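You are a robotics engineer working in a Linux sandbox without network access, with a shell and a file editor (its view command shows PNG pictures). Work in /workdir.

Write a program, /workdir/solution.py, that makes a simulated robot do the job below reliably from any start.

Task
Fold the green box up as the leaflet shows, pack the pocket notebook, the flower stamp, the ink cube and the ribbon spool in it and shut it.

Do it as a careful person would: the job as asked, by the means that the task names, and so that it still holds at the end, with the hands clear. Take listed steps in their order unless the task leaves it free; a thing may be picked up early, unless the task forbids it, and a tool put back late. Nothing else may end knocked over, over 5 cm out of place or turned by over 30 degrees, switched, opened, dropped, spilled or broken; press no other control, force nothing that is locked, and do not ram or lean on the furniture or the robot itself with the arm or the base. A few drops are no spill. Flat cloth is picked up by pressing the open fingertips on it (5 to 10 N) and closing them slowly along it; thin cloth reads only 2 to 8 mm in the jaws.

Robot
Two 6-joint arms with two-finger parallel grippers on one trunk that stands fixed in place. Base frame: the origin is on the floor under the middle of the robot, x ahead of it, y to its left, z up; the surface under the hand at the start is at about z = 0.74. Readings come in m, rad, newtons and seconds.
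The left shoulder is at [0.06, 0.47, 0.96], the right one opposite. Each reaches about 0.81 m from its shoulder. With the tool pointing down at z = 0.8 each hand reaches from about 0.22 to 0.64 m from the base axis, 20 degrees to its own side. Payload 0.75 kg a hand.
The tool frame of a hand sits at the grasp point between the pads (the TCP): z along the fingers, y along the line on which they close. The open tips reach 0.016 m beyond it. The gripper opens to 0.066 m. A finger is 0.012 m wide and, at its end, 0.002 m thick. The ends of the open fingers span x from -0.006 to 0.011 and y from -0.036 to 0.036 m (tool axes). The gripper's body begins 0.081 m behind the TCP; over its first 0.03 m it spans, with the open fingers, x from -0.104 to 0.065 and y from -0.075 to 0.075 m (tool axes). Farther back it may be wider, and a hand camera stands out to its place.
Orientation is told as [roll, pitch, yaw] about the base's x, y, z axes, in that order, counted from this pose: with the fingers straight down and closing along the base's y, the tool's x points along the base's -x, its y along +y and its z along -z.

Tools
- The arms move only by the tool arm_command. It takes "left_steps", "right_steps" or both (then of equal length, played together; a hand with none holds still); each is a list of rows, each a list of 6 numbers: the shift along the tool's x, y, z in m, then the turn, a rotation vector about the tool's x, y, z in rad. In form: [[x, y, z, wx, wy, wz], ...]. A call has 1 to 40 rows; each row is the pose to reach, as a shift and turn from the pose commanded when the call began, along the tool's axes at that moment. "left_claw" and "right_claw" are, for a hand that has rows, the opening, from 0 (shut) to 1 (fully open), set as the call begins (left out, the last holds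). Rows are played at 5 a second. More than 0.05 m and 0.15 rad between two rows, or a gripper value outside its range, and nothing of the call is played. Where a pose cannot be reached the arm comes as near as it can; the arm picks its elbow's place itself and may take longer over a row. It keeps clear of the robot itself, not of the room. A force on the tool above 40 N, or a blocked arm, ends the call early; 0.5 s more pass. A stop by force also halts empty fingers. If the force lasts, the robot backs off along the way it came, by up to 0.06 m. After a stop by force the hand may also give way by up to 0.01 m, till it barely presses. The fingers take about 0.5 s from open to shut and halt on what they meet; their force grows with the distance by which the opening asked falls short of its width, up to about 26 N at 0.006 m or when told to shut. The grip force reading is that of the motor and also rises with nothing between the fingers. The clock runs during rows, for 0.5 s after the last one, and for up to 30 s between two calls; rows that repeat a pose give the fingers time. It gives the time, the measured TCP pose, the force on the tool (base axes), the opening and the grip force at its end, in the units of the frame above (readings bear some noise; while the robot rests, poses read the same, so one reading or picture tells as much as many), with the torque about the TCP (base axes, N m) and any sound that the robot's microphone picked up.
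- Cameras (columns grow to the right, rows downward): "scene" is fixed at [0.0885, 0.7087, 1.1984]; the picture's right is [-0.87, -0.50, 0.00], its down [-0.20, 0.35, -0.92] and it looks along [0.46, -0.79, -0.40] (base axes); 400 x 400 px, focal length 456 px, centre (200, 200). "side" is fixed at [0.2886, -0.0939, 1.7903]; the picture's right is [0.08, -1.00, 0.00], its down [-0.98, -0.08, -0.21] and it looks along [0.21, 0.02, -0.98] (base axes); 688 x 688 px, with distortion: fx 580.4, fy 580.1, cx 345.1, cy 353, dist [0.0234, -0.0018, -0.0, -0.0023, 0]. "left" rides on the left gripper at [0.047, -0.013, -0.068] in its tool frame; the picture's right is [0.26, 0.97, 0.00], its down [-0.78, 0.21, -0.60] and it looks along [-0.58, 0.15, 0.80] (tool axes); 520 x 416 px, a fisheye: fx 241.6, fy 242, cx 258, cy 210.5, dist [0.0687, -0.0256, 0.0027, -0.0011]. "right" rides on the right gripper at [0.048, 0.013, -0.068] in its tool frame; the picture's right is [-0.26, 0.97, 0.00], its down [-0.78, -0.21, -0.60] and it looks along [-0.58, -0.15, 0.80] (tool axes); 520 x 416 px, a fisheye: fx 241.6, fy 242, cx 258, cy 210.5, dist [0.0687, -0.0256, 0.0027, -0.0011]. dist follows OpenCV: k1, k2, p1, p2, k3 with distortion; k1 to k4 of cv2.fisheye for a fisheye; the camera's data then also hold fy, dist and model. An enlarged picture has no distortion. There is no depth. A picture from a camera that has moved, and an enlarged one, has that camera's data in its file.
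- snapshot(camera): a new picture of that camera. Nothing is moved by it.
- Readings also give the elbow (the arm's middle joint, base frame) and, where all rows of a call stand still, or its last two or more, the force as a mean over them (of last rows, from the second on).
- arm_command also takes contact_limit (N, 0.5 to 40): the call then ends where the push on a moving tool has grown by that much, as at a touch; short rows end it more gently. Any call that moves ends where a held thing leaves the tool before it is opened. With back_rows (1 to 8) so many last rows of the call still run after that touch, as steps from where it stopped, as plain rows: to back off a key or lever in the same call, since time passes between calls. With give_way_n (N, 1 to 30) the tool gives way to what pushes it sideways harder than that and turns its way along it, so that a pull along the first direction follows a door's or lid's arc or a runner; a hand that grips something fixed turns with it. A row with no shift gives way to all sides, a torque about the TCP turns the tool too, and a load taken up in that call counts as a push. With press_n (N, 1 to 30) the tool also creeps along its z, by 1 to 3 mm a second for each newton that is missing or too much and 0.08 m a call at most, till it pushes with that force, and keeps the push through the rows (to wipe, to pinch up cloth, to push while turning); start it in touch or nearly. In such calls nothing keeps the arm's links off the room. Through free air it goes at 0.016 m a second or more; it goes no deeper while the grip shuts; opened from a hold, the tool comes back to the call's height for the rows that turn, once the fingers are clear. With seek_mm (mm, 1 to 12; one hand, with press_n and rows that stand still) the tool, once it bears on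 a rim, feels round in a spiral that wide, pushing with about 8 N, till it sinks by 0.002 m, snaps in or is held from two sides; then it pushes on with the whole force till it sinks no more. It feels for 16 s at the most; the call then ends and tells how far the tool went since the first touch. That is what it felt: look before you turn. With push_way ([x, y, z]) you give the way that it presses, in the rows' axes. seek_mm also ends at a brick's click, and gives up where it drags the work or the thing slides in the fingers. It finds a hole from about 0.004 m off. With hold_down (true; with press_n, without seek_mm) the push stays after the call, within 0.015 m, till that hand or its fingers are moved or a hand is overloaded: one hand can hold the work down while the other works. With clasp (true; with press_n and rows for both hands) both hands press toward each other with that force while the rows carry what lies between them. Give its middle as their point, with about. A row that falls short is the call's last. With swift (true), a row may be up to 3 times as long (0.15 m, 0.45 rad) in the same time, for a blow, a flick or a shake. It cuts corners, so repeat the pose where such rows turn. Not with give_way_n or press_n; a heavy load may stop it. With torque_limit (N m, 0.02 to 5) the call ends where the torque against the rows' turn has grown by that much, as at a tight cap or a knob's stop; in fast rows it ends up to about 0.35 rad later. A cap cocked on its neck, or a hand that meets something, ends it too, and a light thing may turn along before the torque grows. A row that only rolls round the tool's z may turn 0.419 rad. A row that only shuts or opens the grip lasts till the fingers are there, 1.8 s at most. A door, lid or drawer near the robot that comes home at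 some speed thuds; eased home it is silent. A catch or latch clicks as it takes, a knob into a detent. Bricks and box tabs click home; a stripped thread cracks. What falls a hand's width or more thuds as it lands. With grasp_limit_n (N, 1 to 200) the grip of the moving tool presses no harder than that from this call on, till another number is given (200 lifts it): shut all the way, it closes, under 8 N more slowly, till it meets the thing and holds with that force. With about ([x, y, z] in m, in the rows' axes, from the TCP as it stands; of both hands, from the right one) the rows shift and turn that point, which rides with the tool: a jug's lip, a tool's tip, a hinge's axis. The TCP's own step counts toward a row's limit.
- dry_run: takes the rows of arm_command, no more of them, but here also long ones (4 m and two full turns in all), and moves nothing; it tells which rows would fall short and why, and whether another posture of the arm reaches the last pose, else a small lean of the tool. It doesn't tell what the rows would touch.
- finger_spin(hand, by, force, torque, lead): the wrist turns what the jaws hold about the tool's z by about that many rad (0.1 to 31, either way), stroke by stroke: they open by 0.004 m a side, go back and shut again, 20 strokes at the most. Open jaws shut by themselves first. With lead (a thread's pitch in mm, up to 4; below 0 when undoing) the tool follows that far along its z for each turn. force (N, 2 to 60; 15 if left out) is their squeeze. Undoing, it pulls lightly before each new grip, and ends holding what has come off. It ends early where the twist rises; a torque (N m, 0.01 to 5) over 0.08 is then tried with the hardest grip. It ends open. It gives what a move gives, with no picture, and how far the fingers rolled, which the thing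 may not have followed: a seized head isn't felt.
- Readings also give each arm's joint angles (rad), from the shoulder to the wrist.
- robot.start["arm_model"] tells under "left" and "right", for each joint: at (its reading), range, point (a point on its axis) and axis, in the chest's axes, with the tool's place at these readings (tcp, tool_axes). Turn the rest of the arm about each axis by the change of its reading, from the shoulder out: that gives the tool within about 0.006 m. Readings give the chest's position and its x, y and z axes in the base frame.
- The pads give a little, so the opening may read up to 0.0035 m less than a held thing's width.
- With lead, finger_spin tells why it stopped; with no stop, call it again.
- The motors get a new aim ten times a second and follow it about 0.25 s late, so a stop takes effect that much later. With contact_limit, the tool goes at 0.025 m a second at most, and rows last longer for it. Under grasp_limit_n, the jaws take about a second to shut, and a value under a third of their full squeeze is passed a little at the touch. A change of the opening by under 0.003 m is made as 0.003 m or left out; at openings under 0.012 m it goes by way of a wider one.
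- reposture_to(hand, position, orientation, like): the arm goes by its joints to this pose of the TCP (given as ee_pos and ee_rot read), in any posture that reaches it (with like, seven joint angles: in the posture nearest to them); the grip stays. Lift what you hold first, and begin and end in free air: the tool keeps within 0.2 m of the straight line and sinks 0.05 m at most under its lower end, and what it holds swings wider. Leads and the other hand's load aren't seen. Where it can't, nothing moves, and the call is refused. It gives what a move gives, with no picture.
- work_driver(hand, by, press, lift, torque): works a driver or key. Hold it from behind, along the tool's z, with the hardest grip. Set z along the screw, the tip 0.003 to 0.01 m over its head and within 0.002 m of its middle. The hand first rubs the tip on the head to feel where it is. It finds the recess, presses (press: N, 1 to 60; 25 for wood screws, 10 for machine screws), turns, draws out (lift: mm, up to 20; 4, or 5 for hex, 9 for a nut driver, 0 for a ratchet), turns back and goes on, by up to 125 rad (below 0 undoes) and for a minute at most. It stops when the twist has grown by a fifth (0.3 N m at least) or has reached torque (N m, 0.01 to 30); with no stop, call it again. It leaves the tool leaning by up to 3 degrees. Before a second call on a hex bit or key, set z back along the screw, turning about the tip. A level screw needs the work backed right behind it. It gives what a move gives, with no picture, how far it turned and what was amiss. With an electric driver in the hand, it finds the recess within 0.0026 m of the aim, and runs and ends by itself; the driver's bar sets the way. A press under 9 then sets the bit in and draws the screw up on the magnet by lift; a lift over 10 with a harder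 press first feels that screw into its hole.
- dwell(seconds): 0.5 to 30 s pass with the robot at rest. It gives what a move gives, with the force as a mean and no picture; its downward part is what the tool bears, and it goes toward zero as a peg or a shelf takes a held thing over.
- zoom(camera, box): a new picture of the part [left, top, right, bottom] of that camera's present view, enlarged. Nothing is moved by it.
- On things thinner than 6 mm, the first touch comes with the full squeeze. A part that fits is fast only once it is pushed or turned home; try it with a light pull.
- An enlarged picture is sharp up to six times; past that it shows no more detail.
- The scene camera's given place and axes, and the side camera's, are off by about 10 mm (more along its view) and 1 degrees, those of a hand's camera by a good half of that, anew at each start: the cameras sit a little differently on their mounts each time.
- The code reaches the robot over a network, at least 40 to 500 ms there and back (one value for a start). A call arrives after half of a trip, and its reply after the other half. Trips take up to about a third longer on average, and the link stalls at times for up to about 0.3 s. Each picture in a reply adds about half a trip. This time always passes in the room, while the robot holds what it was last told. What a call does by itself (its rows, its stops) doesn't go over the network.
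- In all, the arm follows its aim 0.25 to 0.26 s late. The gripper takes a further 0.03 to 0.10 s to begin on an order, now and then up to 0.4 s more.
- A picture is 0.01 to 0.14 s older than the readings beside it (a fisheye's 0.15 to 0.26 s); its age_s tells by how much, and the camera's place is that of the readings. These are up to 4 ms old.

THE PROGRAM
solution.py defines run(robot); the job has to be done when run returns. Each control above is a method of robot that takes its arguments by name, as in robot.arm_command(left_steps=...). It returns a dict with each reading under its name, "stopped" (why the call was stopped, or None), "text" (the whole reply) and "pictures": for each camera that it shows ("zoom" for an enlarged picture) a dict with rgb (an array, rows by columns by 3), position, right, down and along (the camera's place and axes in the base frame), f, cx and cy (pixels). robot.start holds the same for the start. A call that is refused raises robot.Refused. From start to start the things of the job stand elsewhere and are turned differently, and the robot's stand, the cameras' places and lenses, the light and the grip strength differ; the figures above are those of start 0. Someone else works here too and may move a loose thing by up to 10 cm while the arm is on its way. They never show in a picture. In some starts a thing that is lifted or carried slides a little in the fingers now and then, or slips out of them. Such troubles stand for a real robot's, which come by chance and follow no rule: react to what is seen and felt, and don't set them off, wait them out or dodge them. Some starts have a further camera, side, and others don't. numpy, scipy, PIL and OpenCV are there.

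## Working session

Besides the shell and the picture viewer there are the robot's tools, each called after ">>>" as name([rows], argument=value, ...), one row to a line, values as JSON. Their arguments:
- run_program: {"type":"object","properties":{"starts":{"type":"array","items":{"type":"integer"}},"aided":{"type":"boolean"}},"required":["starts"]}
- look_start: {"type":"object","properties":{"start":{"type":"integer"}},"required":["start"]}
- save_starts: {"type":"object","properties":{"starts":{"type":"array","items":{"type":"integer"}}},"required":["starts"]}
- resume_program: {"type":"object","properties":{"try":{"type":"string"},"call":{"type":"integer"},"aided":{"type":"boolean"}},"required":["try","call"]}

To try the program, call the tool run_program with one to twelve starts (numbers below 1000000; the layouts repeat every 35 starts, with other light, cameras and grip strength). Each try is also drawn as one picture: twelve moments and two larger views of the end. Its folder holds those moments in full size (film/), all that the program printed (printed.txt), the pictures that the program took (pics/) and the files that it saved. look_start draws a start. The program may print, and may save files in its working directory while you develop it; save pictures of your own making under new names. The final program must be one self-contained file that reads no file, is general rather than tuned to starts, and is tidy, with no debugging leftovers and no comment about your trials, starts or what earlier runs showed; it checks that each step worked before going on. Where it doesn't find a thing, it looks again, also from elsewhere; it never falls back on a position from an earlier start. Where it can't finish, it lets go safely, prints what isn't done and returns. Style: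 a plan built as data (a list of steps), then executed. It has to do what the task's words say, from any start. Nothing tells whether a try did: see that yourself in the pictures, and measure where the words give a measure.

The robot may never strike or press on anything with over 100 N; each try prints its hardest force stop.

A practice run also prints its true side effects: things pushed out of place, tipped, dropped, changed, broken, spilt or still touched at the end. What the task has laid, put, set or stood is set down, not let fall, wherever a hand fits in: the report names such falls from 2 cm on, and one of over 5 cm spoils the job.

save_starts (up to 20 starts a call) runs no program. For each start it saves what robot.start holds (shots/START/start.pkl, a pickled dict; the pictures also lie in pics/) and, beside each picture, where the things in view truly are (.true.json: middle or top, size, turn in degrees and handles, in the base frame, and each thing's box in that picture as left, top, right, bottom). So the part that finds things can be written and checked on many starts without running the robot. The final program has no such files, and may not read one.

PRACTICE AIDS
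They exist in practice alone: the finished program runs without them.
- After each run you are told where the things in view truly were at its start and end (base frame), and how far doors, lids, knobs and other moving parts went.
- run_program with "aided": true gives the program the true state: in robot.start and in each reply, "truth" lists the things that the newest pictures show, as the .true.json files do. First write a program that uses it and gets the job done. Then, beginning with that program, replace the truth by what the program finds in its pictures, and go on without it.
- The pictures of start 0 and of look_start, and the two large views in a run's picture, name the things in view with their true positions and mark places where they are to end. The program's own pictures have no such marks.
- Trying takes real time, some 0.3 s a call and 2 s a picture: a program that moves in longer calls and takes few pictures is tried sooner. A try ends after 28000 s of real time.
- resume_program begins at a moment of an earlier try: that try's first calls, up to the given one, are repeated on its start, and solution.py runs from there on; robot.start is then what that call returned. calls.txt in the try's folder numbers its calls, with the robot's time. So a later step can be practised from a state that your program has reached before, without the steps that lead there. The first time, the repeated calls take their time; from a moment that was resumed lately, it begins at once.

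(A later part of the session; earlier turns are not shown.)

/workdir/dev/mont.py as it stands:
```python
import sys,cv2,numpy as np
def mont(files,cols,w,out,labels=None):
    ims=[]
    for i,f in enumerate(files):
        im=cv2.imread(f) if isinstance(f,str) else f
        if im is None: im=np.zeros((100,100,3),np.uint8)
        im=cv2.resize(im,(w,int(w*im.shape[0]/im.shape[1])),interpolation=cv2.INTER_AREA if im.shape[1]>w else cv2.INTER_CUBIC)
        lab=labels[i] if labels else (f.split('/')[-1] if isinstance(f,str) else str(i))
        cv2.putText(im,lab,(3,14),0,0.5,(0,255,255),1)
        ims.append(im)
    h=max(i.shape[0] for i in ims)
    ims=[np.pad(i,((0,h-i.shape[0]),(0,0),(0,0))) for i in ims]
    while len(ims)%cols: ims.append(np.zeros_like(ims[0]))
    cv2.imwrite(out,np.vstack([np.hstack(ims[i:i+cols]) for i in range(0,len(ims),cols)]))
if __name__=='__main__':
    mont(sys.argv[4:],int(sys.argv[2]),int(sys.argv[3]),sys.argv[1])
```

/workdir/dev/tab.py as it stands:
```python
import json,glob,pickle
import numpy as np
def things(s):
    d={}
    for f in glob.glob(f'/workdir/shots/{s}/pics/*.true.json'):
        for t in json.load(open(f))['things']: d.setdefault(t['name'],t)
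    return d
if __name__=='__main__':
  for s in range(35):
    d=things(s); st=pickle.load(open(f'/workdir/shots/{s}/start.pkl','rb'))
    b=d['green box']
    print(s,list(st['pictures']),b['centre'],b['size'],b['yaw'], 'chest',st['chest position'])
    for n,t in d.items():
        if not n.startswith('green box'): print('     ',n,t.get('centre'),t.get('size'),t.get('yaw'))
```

View /workdir/dev/m.png

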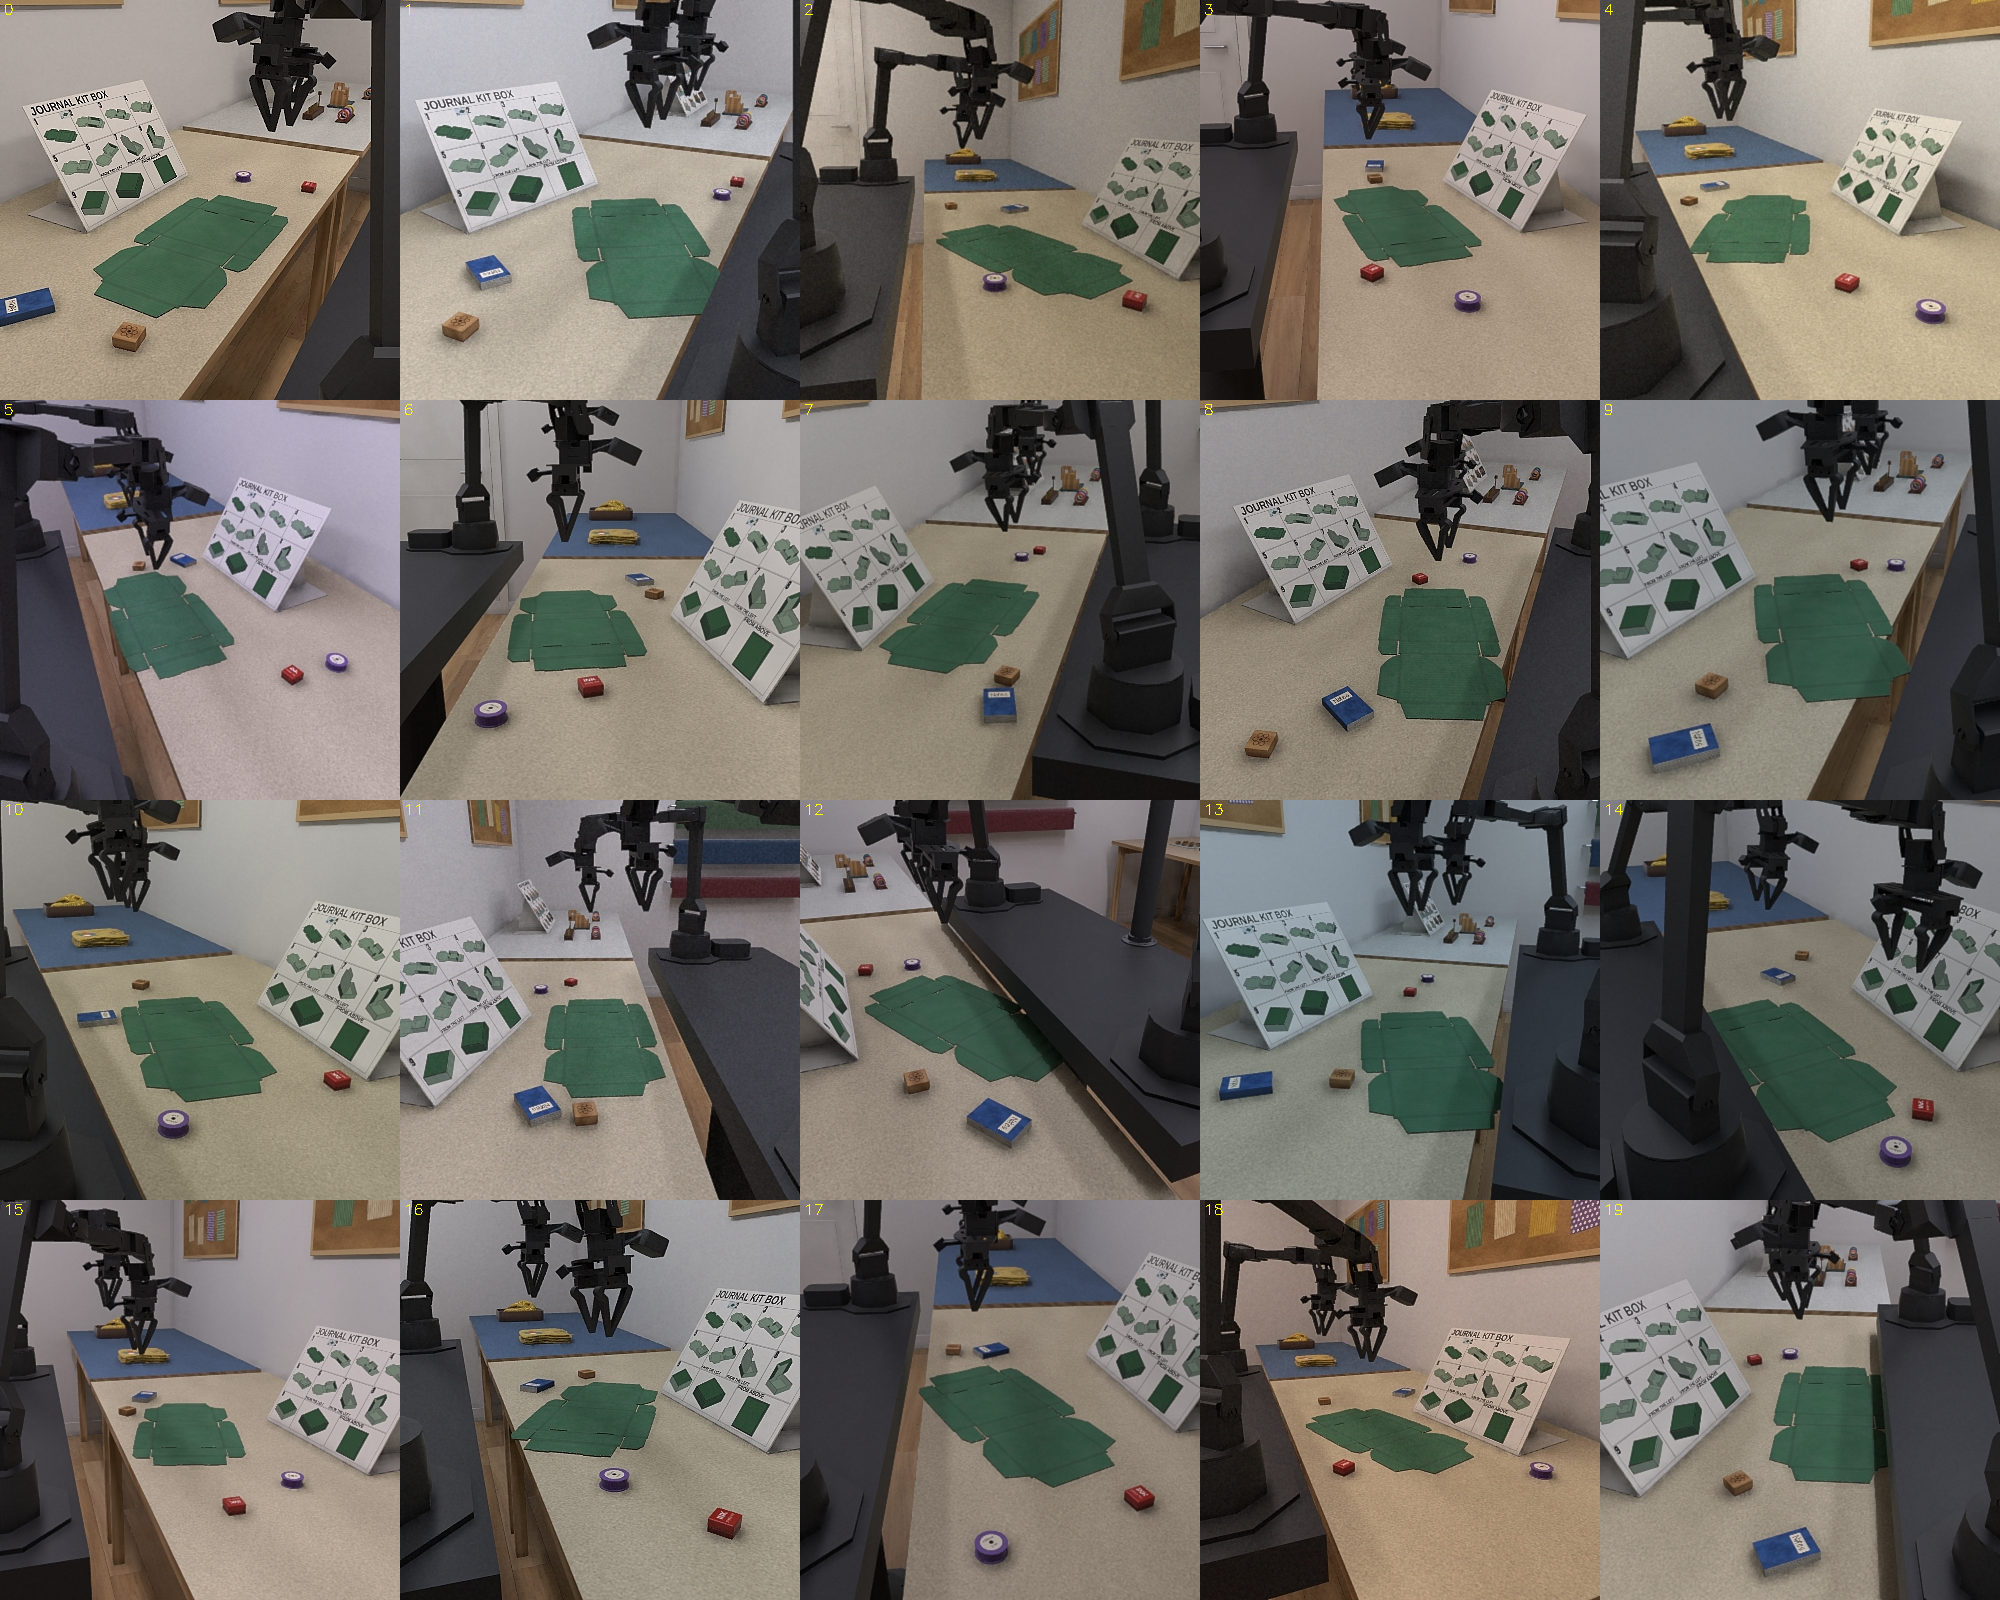

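```bash
cd /workdir; python3 -c "
import sys; sys.path.insert(0,'dev')
from mont import mont
mont([f'shots/{s}/pics/000_side.png' for s in range(35)],7,290,'dev/m.png',[str(s) for s in range(35)])
"
cat > solution.py <<'E'
import numpy as np, cv2
def run(robot):
    print(robot.start.keys())
    r=robot.zoom(camera='side',box=[280,70,570,270]); print(r['text'])
    r=robot.zoom(camera='side',box=[285,95,425,235])
    r=robot.zoom(camera='side',box=[415,100,555,240])
    r=robot.zoom(camera='scene',box=[20,80,110,170])
    r=robot.zoom(camera='scene',box=[90,80,190,180])
    r=robot.zoom(camera='scene',box=[50,140,190,230])
    print(dir(robot))
    up=[[0,0,0,0,0,0]]
    r=robot.arm_command(left_steps=[[0.01*i/3,0.04*i,0,0,0,0] for i in range(1,9)],right_steps=[[0.01*i,-0.04*i,0,0,0,0] for i in range(1,9)])
    print(r['text']); print(r.keys(), r['pictures'].keys())
    r=robot.zoom(camera='side',box=[175,220,475,520])
    r=robot.zoom(camera='side',box=[175,280,345,450])
    r=robot.zoom(camera='side',box=[305,280,475,450])
    print({k:v for k,v in r['pictures']['zoom'].items() if k!='rgb'}, r['pictures']['zoom']['rgb'].shape)
E
```

```text
(no output)
```

View /workdir/dev/m.png

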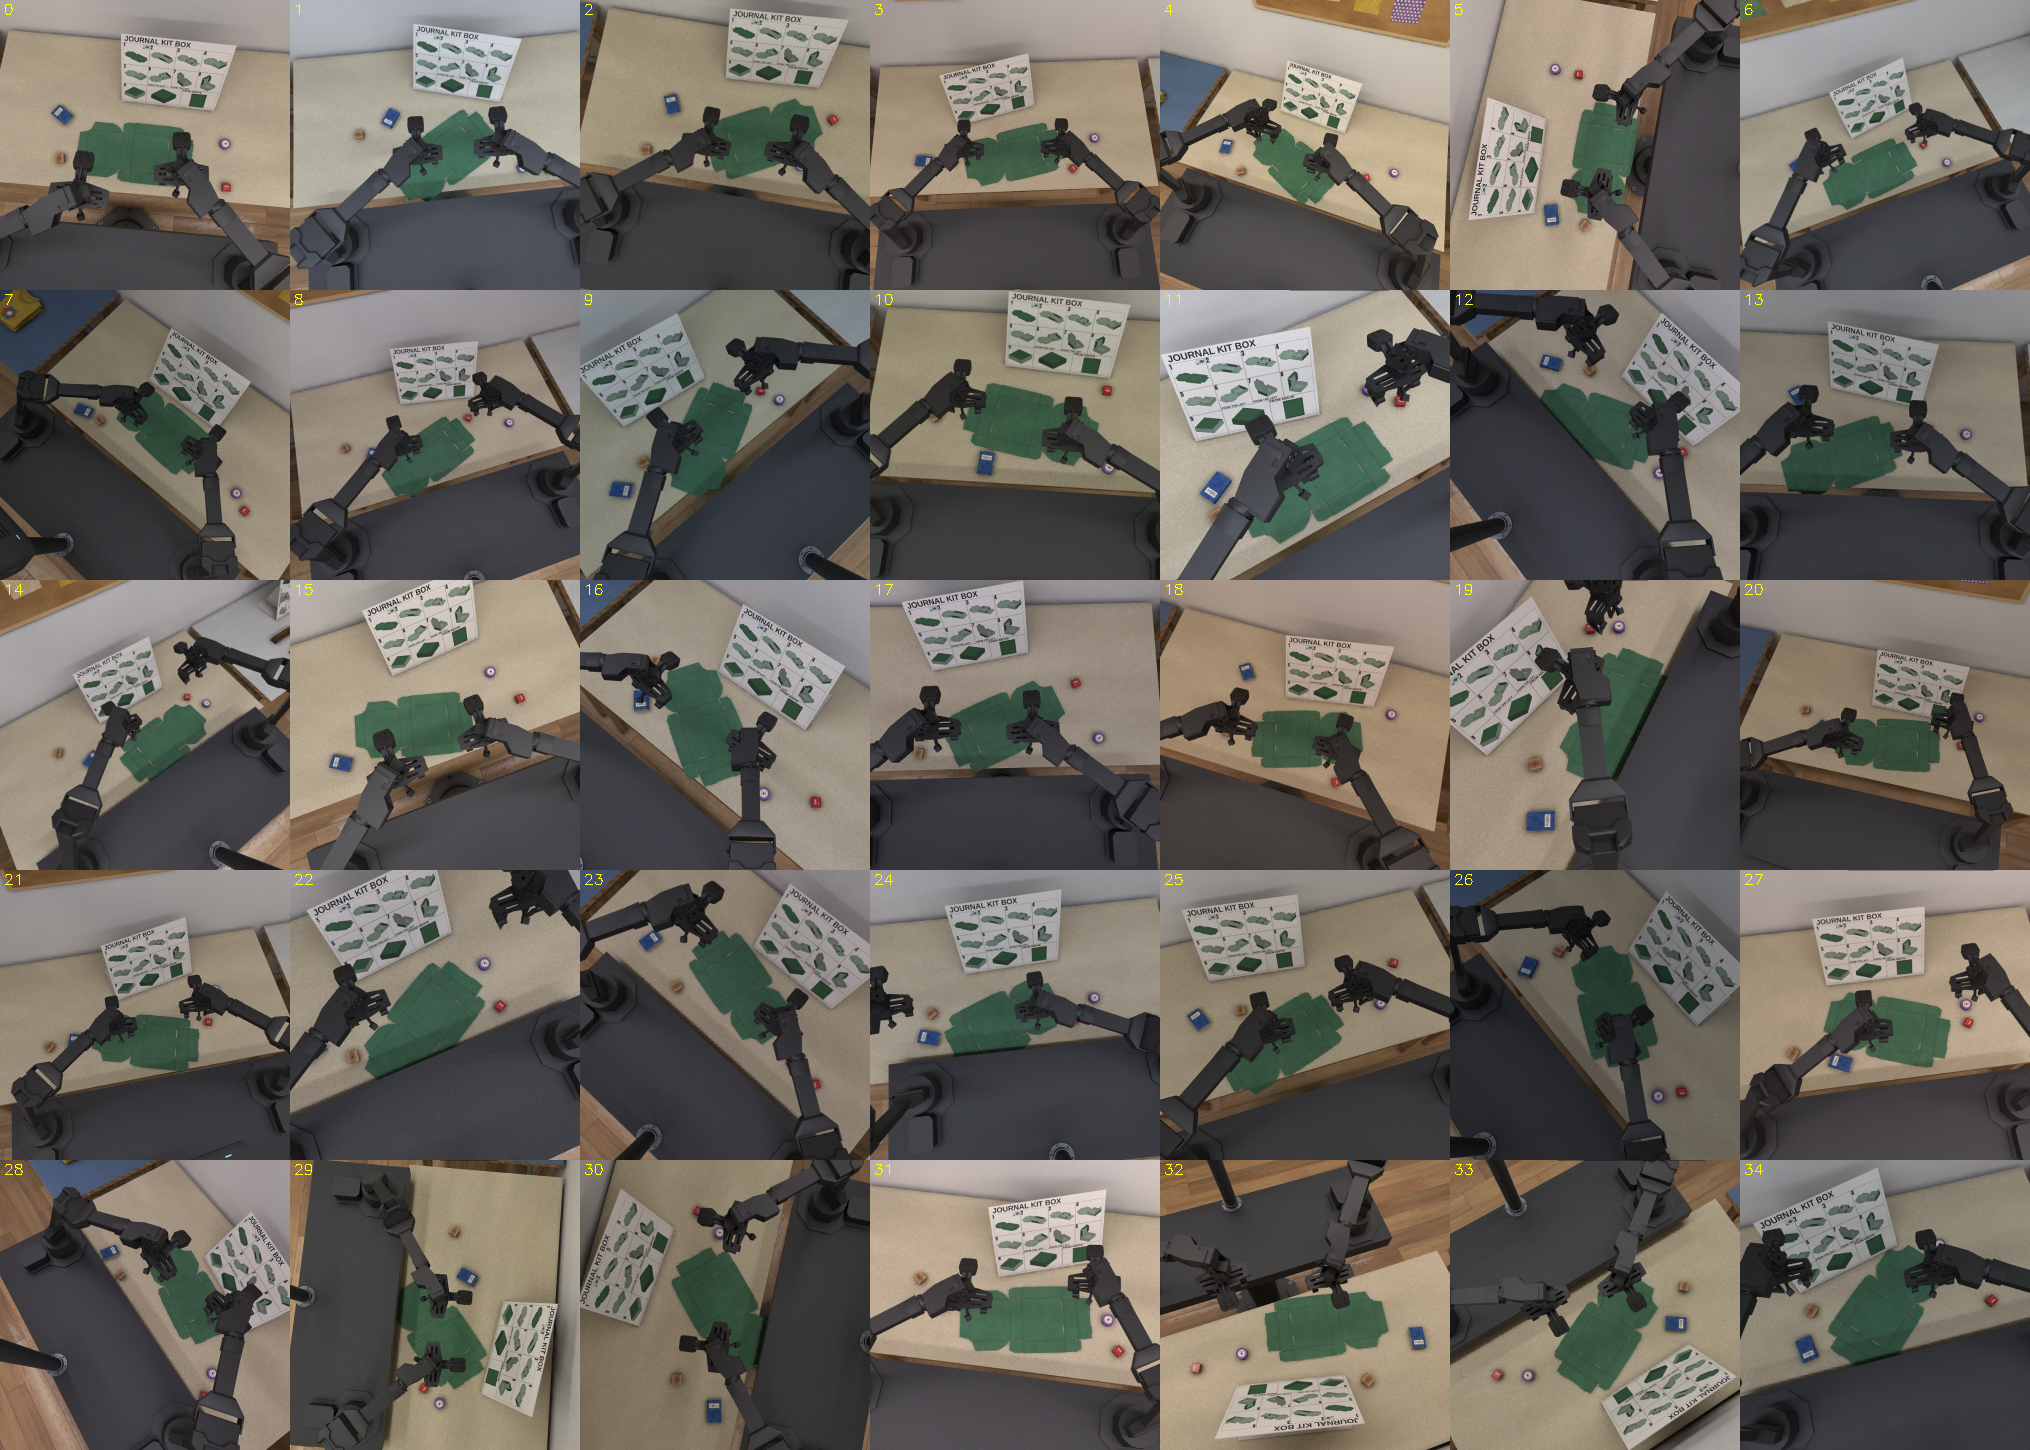

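>>> run_program(starts=[0], aided=true)

```text
start 0: the program ran to its end; ended at 3 s after 10 calls; force stops 0; side effects: none; picture: runs/003_start0/film.png
truly, at the start (base frame, m): green box middle [0.487, -0.109, 0.741], turned -1.0 degrees; pocket notebook middle [0.627, 0.297, 0.748], turned -35.0 degrees; green box inside top [0.487, -0.107, 0.743], turned -1.0 degrees; flower stamp middle [0.43, 0.277, 0.75], turned 10.0 degrees; ink cube middle [0.37, -0.438, 0.75], turned -88.0 degrees; ribbon spool middle [0.558, -0.429, 0.749], turned -169.0 degrees; green box left front ear middle [0.376, -0.215, 0.741], turned to -0.0 degrees (shut 90.0, open 0.0); green box left side middle [0.377, -0.108, 0.741], turned to 0.0 degrees (shut 90.0, open 0.0); green box front wall middle [0.486, -0.214, 0.741], turned to -0.0 degrees (shut 90.0, open 0.0); green box wall top middle [0.486, -0.241, 0.741], turned to -0.0 degrees (shut 90.0, open 0.0); green box inner wall middle [0.485, -0.268, 0.741], turned to 0.0 degrees (shut 90.0, open 0.0); green box left lid wing middle [0.39, 0.101, 0.741], turned to 0.0 degrees (shut 90.0, open 0.0); green box left back ear middle [0.379, -0.003, 0.741], turned to 0.0 degrees (shut 90.0, open 0.0); green box back wall middle [0.489, -0.004, 0.741], turned to -0.0 degrees (shut 90.0, open 0.0); green box right front ear middle [0.596, -0.218, 0.741], turned to -0.0 degrees (shut 90.0, open 0.0); green box lid middle [0.49, 0.096, 0.741], turned to 0.0 degrees (shut 90.0, open 0.0)
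truly, at the end (base frame, m): green box middle [0.487, -0.109, 0.741], turned -1.0 degrees; pocket notebook middle [0.627, 0.297, 0.748], turned -35.0 degrees; green box inside top [0.487, -0.107, 0.743], turned -1.0 degrees; flower stamp middle [0.43, 0.277, 0.75], turned 10.0 degrees; ink cube middle [0.37, -0.438, 0.75], turned -88.0 degrees; ribbon spool middle [0.558, -0.429, 0.749], turned -169.0 degrees; green box left front ear middle [0.376, -0.215, 0.741], turned to -0.0 degrees (shut 90.0, open 0.0); green box inner wall middle [0.485, -0.268, 0.741], turned to 0.0 degrees (shut 90.0, open 0.0); green box lid flap middle [0.491, 0.192, 0.741], turned to 0.0 degrees (shut 90.0, open 0.0); green box wall top middle [0.486, -0.241, 0.741], turned to -0.0 degrees (shut 90.0, open 0.0)
truly, parts that move: green box left front ear turns from 90 (shut) to 0 (open) degrees: -0 at the start, -0 to -0 on the way, -0 at the end; green box left side turns from 90 (shut) to 0 (open) degrees: 0 at the start, 0 to 0 on the way, 0 at the end; green box front wall turns from 90 (shut) to 0 (open) degrees: -0 at the start, -0 to -0 on the way, -0 at the end; green box wall top turns from 90 (shut) to 0 (open) degrees: -0 at the start, -0 to -0 on the way, -0 at the end; green box inner wall turns from 90 (shut) to 0 (open) degrees: 0 at the start, 0 to 0 on the way, 0 at the end; green box left lid wing turns from 90 (shut) to 0 (open) degrees: 0 at the start, 0 to 0 on the way, 0 at the end; green box left back ear turns from 90 (shut) to 0 (open) degrees: 0 at the start, 0 to 0 on the way, 0 at the end; green box back wall turns from 90 (shut) to 0 (open) degrees: -0 at the start, -0 to -0 on the way, -0 at the end
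dict_keys(['stopped', 'text', 'clock', 'left_ee_pos', 'left_ee_rot', 'left_force', 'left_wrist_torque', 'left_width', 'left_gripper_force', 'left_joint angles', 'left_elbow', 'right_ee_pos', 'right_ee_rot', 'right_force', 'right_wrist_torque', 'right_width', 'right_gripper_force', 'right_joint angles', 'right_elbow', 'chest position', 'chest axes', 'truth', 'pictures', 'arm_model'])
2.38 times; it has an f, cx and cy of its own
['Refused', '__class__', '__delattr__', '__dict__', '__dir__', '__doc__', '__eq__', '__firstlineno__', '__format__', '__ge__', '__getattr__', '__getattribute__', '__getstate__', '__gt__', '__hash__', '__init__', '__init_subclass__', '__le__', '__lt__', '__module__', '__ne__', '__new__', '__reduce__', '__reduce_ex__', '__repr__', '__setattr__', '__sizeof__', '__static_attributes__', '__str__', '__subclasshook__', '__weakref__', '_answer', '_n', 'start']
clock: 2.9
left_ee_pos: [0.2548, 0.3915, 1.0611]
left_ee_rot: [-0.002, 0.005, -0.005]
left_force: [6.0, -3.0, 3.4]
left_wrist_torque: [-0.19, -0.22, 0.01]
left_width: 0.066
left_gripper_force: 0.0
left_joint angles: [0.38, -0.49, 0.0, 2.035, 0.003, 1.604, 0.375]
left_elbow: [-0.022, 0.503, 1.253]
right_ee_pos: [0.2913, -0.5175, 1.0347]
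right_ee_rot: [0.002, 0.007, 0.005]
right_force: [6.3, -1.9, 1.6]
right_wrist_torque: [-0.11, -0.18, -0.04]
right_width: 0.066
right_gripper_force: 0.1
right_joint angles: [-0.202, -0.398, 0.0, 2.053, 0.0, 1.496, -0.208]
right_elbow: [0.0, -0.458, 1.26]
left joints allow a turn about the tool's z of: [3.316, -2.618]
right joints allow a turn about the tool's z of: [3.142, -2.793]
chest position: [0.0001, -0.0001, 0.9599]
chest axes: [[1.0, 0.0, 0.0], [0.0, 1.0, 0.0], [0.0, 0.0, 1.0]]
dict_keys(['stopped', 'text', 'clock', 'left_ee_pos', 'left_ee_rot', 'left_force', 'left_wrist_torque', 'left_width', 'left_gripper_force', 'left_joint angles', 'left_elbow', 'right_ee_pos', 'right_ee_rot', 'right_force', 'right_wrist_torque', 'right_width', 'right_gripper_force', 'right_joint angles', 'right_elbow', "left joints allow a turn about the tool's z of", "right joints allow a turn about the tool's z of", 'chest position', 'chest axes', 'truth', 'pictures']) dict_keys([])
{'position': array([ 0.2886, -0.0939,  1.7903]), 'right': array([ 0.0827, -0.9966,  0.    ]), 'down': array([-0.9751, -0.081 , -0.2063]), 'along': array([ 0.2056,  0.0171, -0.9785]), 'f': 2348.5, 'cx': 162.2, 'cy': 295.5, 'age_s': 0.073} (688, 688, 3)
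```

```bash
cd /workdir; ls -R runs | head -60; cat runs/003_start0/calls.txt
```

```text
runs:
003_start0

runs/003_start0:
calls.txt
film
film.png
pics
printed.txt
solution.py

runs/003_start0/film:
00_0s.png
01_0s.png
02_0s.png
03_0s.png
04_0s.png
05_0s.png
06_3s.png
07_3s.png
08_3s.png
09_3s.png
10_3s.png
11_3s.png

runs/003_start0/pics:
000_left.json
000_left.png
000_right.json
000_right.png
000_scene.json
000_scene.png
000_side.json
000_side.png
001_zoom.json
001_zoom.png
002_zoom.json
002_zoom.png
003_zoom.json
003_zoom.png
004_zoom.json
004_zoom.png
005_zoom.json
005_zoom.png
006_zoom.json
006_zoom.png
008_zoom.json
008_zoom.png
009_zoom.json
009_zoom.png
010_zoom.json
010_zoom.png
1 0.1 s zoom
2 0.2 s zoom
3 0.3 s zoom
4 0.5 s zoom
5 0.6 s zoom
6 0.7 s zoom
7 2.9 s arm_command
8 3.0 s zoom
9 3.1 s zoom
10 3.3 s zoom
```

```bash
cd /workdir; python3 dev/mont.py dev/m.png 2 900 runs/003_start0/pics/00[2345]_zoom.png; python3 dev/mont.py dev/m2.png 2 900 runs/003_start0/pics/009_zoom.png runs/003_start0/pics/010_zoom.png
```

```text
(no output)
```

View /workdir/dev/m.png

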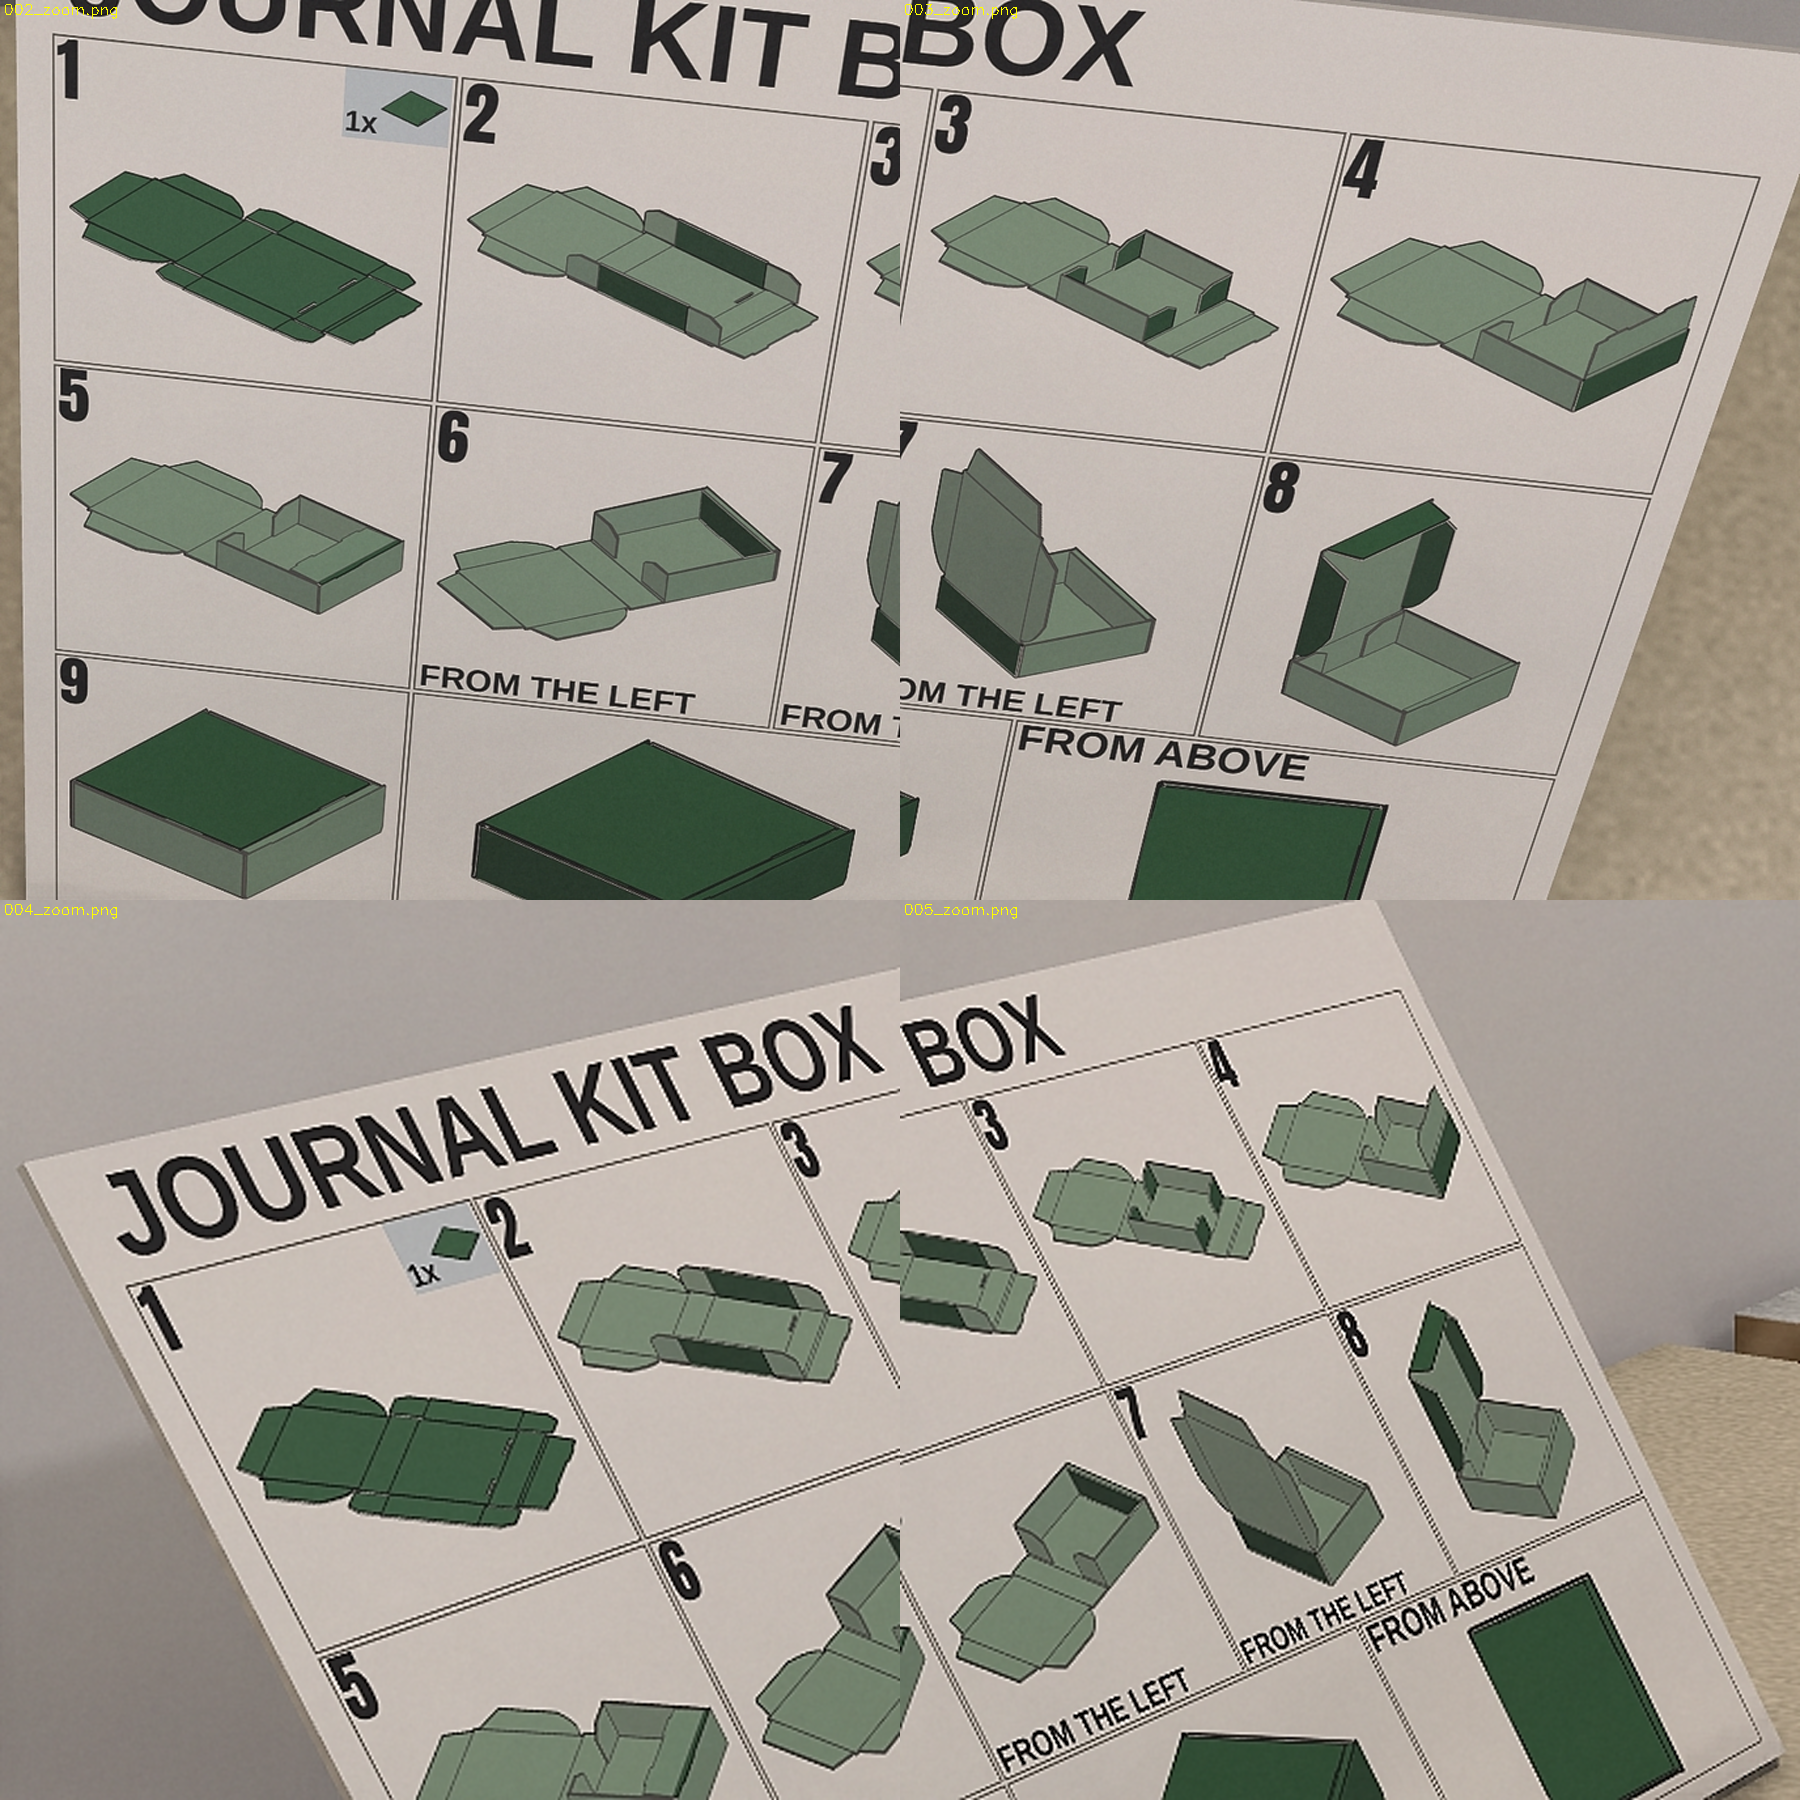

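View /workdir/dev/m2.png

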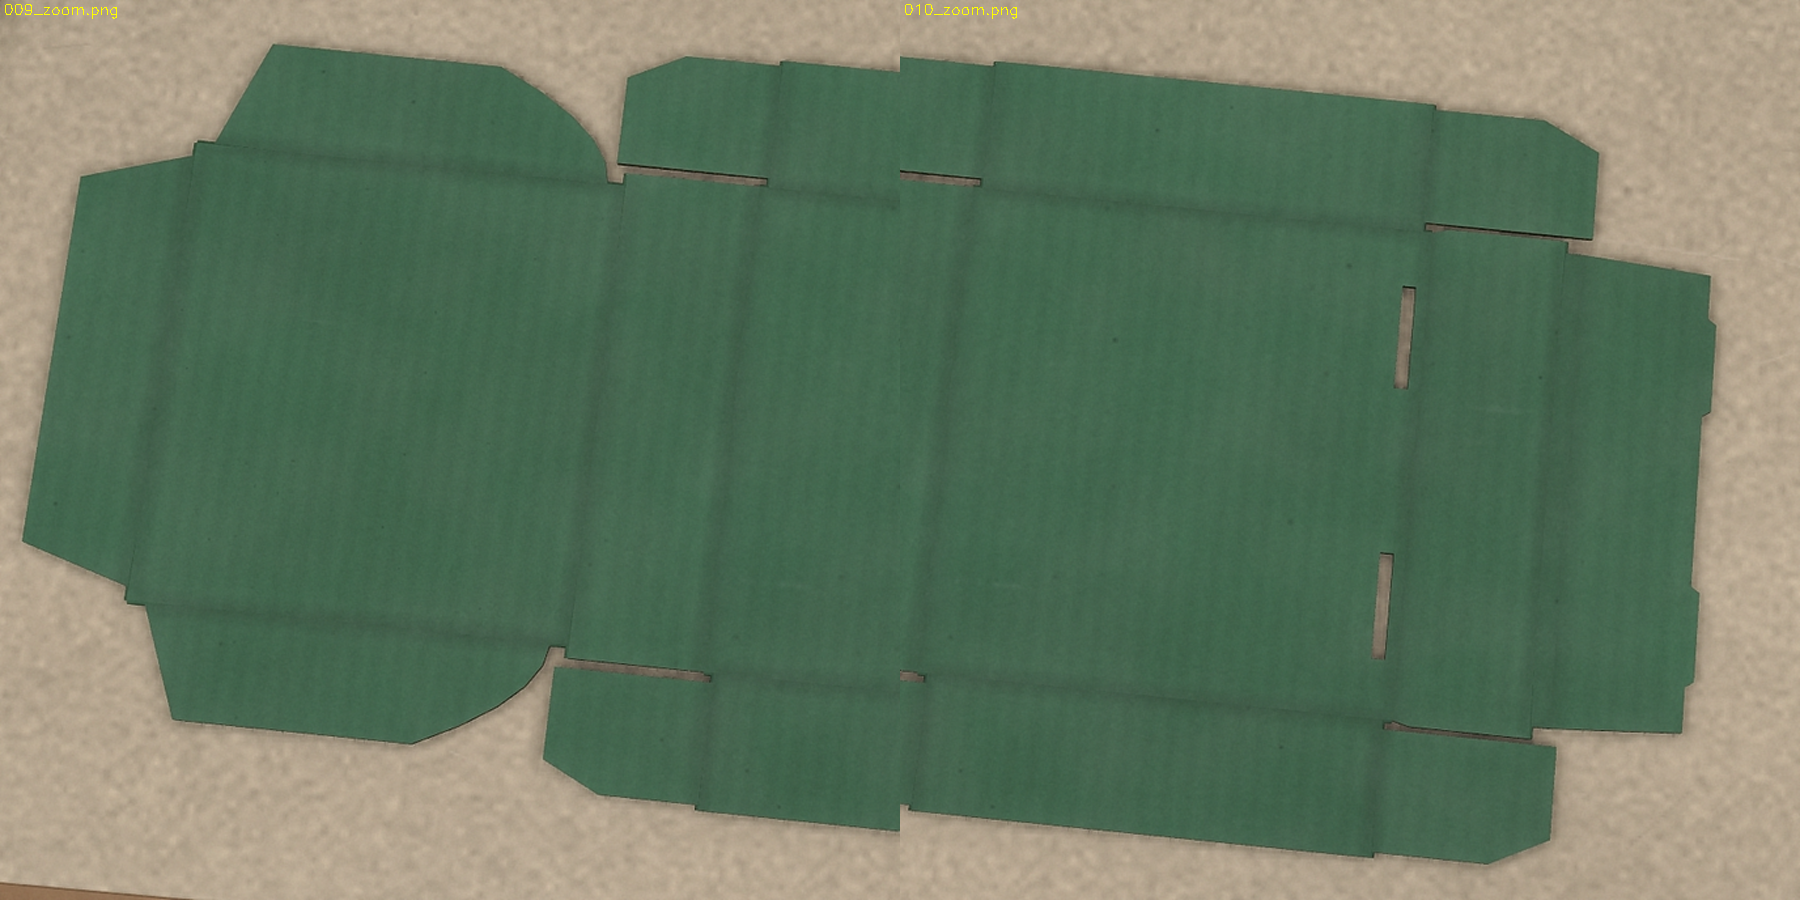

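```bash
cd /workdir; pip list 2>/dev/null | head -40; which gcc g++ cc; cat > dev/geo.py <<'E'
import sys; sys.path.insert(0,'/workdir/dev')
from tab import things
import numpy as np, collections
acc=collections.defaultdict(list)
for s in range(35):
    d=things(s); b=d['green box']; c=np.array(b['centre'])
    # refine yaw using lid/inner wall centres
    P=np.array([d[n]['centre'][:2] for n in ('green box lid','green box inner wall','green box lid flap','green box wall top','green box back wall','green box front wall','green box') if n in d])
    u,sv,vt=np.linalg.svd(P-P.mean(0)); v=vt[0]
    a=np.radians(b['yaw']); y=np.array([-np.sin(a),np.cos(a)])
    if v@y<0: v=-v
    R=np.array([[v[1],v[0],0],[-v[0],v[1],0],[0,0,1]])
    for n,t in d.items():
        if n.startswith('green box '):
            for k in ('centre','pivot','top'):
                if k in t: acc[n,k].append(R.T@(np.array(t[k])-c))
            if 'handles' in t: acc[n,'handle'].append(R.T@(np.array(t['handles'][0])-c))
            if 'axis' in t: acc[n,'axis'].append(R.T@np.array(t['axis']))
for k in sorted(acc): print(k,len(acc[k]),np.round(np.mean(acc[k],0)*1000,1),np.round(np.std(acc[k],0)*1000,1))
E
python3 dev/geo.py
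```

```text
('green box back wall', 'axis') 30 [1000.6    1.3    0. ] [1.9 2.8 0. ]
('green box back wall', 'centre') 30 [-1.000e-01  1.053e+02  0.000e+00] [0.5 0.5 0. ]
('green box back wall', 'pivot') 30 [ 0.  81.6  0. ] [0.4 0.4 0. ]
('green box front wall', 'axis') 29 [-1.0003e+03 -6.0000e-01  0.0000e+00] [2.3 2.8 0. ]
('green box front wall', 'centre') 29 [   0.  -105.2    0. ] [0.4 0.4 0. ]
('green box front wall', 'pivot') 29 [  0.1 -81.6   0. ] [0.3 0.5 0. ]
('green box inner wall', 'axis') 27 [-1000.3    -1.1     0. ] [2.3 2.7 0. ]
('green box inner wall', 'centre') 27 [ 1.000e-01 -1.586e+02  0.000e+00] [0.3 0.4 0. ]
('green box inner wall', 'handle') 27 [ 1.000e-01 -1.737e+02  0.000e+00] [0.4 0.4 0. ]
('green box inner wall', 'pivot') 27 [ 1.000e-01 -1.352e+02  0.000e+00] [0.5 0.4 0. ]
('green box inside', 'top') 35 [0.1 1.7 2. ] [0.4 0.5 0. ]
('green box left back ear', 'axis') 23 [1.0005e+03 8.0000e-01 0.0000e+00] [2.2 2.7 0. ]
('green box left back ear', 'centre') 23 [-110.   104.6    0. ] [0.4 0.4 0. ]
('green box left back ear', 'handle') 23 [-100.6  124.6    0. ] [0.4 0.3 0. ]
('green box left back ear', 'pivot') 23 [-110.7   78.2    0. ] [0.4 0.4 0. ]
('green box left front ear', 'axis') 31 [-1.0004e+03 -8.0000e-01  0.0000e+00] [2.3 2.9 0. ]
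('green box left front ear', 'centre') 31 [-110.  -107.4    0. ] [0.4 0.3 0. ]
('green box left front ear', 'handle') 31 [-100.3 -130.2    0. ] [0.4 0.4 0. ]
('green box left front ear', 'pivot') 31 [-110.7  -78.3    0. ] [0.4 0.4 0. ]
('green box left lid wing', 'axis') 25 [  -1.1 1000.7    0. ] [2.5 2.1 0. ]
('green box left lid wing', 'centre') 25 [-100.   208.3    0. ] [0.5 0.4 0. ]
('green box left lid wing', 'handle') 25 [-113.1  218.9    0. ] [0.4 0.4 0. ]
('green box left lid wing', 'pivot') 25 [-82.1 205.4   0. ] [0.4 0.4 0. ]
('green box left side', 'axis') 26 [-7.0000e-01  1.0002e+03  0.0000e+00] [3.  2.3 0. ]
('green box left side', 'centre') 26 [-110.2   -0.2    0. ] [0.4 0.4 0. ]
('green box left side', 'pivot') 26 [-86.6  -0.    0. ] [0.5 0.4 0. ]
('green box lid', 'axis') 31 [1.0002e+03 8.0000e-01 0.0000e+00] [2.1 2.7 0. ]
('green box lid', 'centre') 31 [  0.  205.4   0. ] [0.4 0.4 0. ]
('green box lid', 'pivot') 31 [  0.  128.6   0. ] [0.4 0.5 0. ]
('green box lid flap', 'axis') 20 [1000.2    1.1    0. ] [2.  2.8 0. ]
('green box lid flap', 'centre') 20 [ -0.  300.9   0. ] [0.3 0.4 0. ]
('green box lid flap', 'handle') 20 [-2.000e-01  3.127e+02  0.000e+00] [0.5 0.4 0. ]
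('green box lid flap', 'pivot') 20 [-1.000e-01  2.817e+02  0.000e+00] [0.5 0.4 0. ]
('green box right back ear', 'axis') 19 [9.997e+02 5.000e-01 0.000e+00] [2.1 2.8 0. ]
('green box right back ear', 'centre') 19 [109.9 104.7   0. ] [0.4 0.4 0. ]
('green box right back ear', 'handle') 19 [105.5 124.7   0. ] [0.4 0.5 0. ]
('green box right back ear', 'pivot') 19 [110.6  78.3   0. ] [0.4 0.4 0. ]
('green box right front ear', 'axis') 20 [-1.0002e+03 -7.0000e-01  0.0000e+00] [2.3 2.9 0. ]
('green box right front ear', 'centre') 20 [ 110.1 -107.4    0. ] [0.4 0.4 0. ]
('green box right front ear', 'handle') 20 [ 105.7 -130.2    0. ] [0.4 0.4 0. ]
('green box right front ear', 'pivot') 20 [110.9 -78.3   0. ] [0.4 0.4 0. ]
('green box right lid wing', 'axis') 20 [ 6.e-01 -1.e+03  0.e+00] [2.8 2.  0. ]
('green box right lid wing', 'centre') 20 [100.  208.5   0. ] [0.3 0.4 0. ]
('green box right lid wing', 'handle') 20 [113.1 219.2   0. ] [0.5 0.5 0. ]
('green box right lid wing', 'pivot') 20 [ 82.1 205.4   0. ] [0.6 0.4 0. ]
('green box right side', 'axis') 19 [ 6.000e-01 -9.998e+02  0.000e+00] [3.  2.1 0. ]
('green box right side', 'centre') 19 [110.1  -0.    0. ] [0.3 0.4 0. ]
('green box right side', 'pivot') 19 [86.4  0.   0. ] [0.4 0.4 0. ]
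('green box wall top', 'axis') 29 [-1.0004e+03 -8.0000e-01  0.0000e+00] [2.3 2.9 0. ]
('green box wall top', 'centre') 29 [  -0.  -132.1    0. ] [0.5 0.4 0. ]
('green box wall top', 'pivot') 29 [   0.2 -128.6    0. ] [0.4 0.4 0. ]which: no gcc in (/usr/local/sbin:/usr/local/bin:/usr/sbin:/usr/bin:/sbin:/bin)
which: no g++ in (/usr/local/sbin:/usr/local/bin:/usr/sbin:/usr/bin:/sbin:/bin)
which: no cc in (/usr/local/sbin:/usr/local/bin:/usr/sbin:/usr/bin:/sbin:/bin)
```

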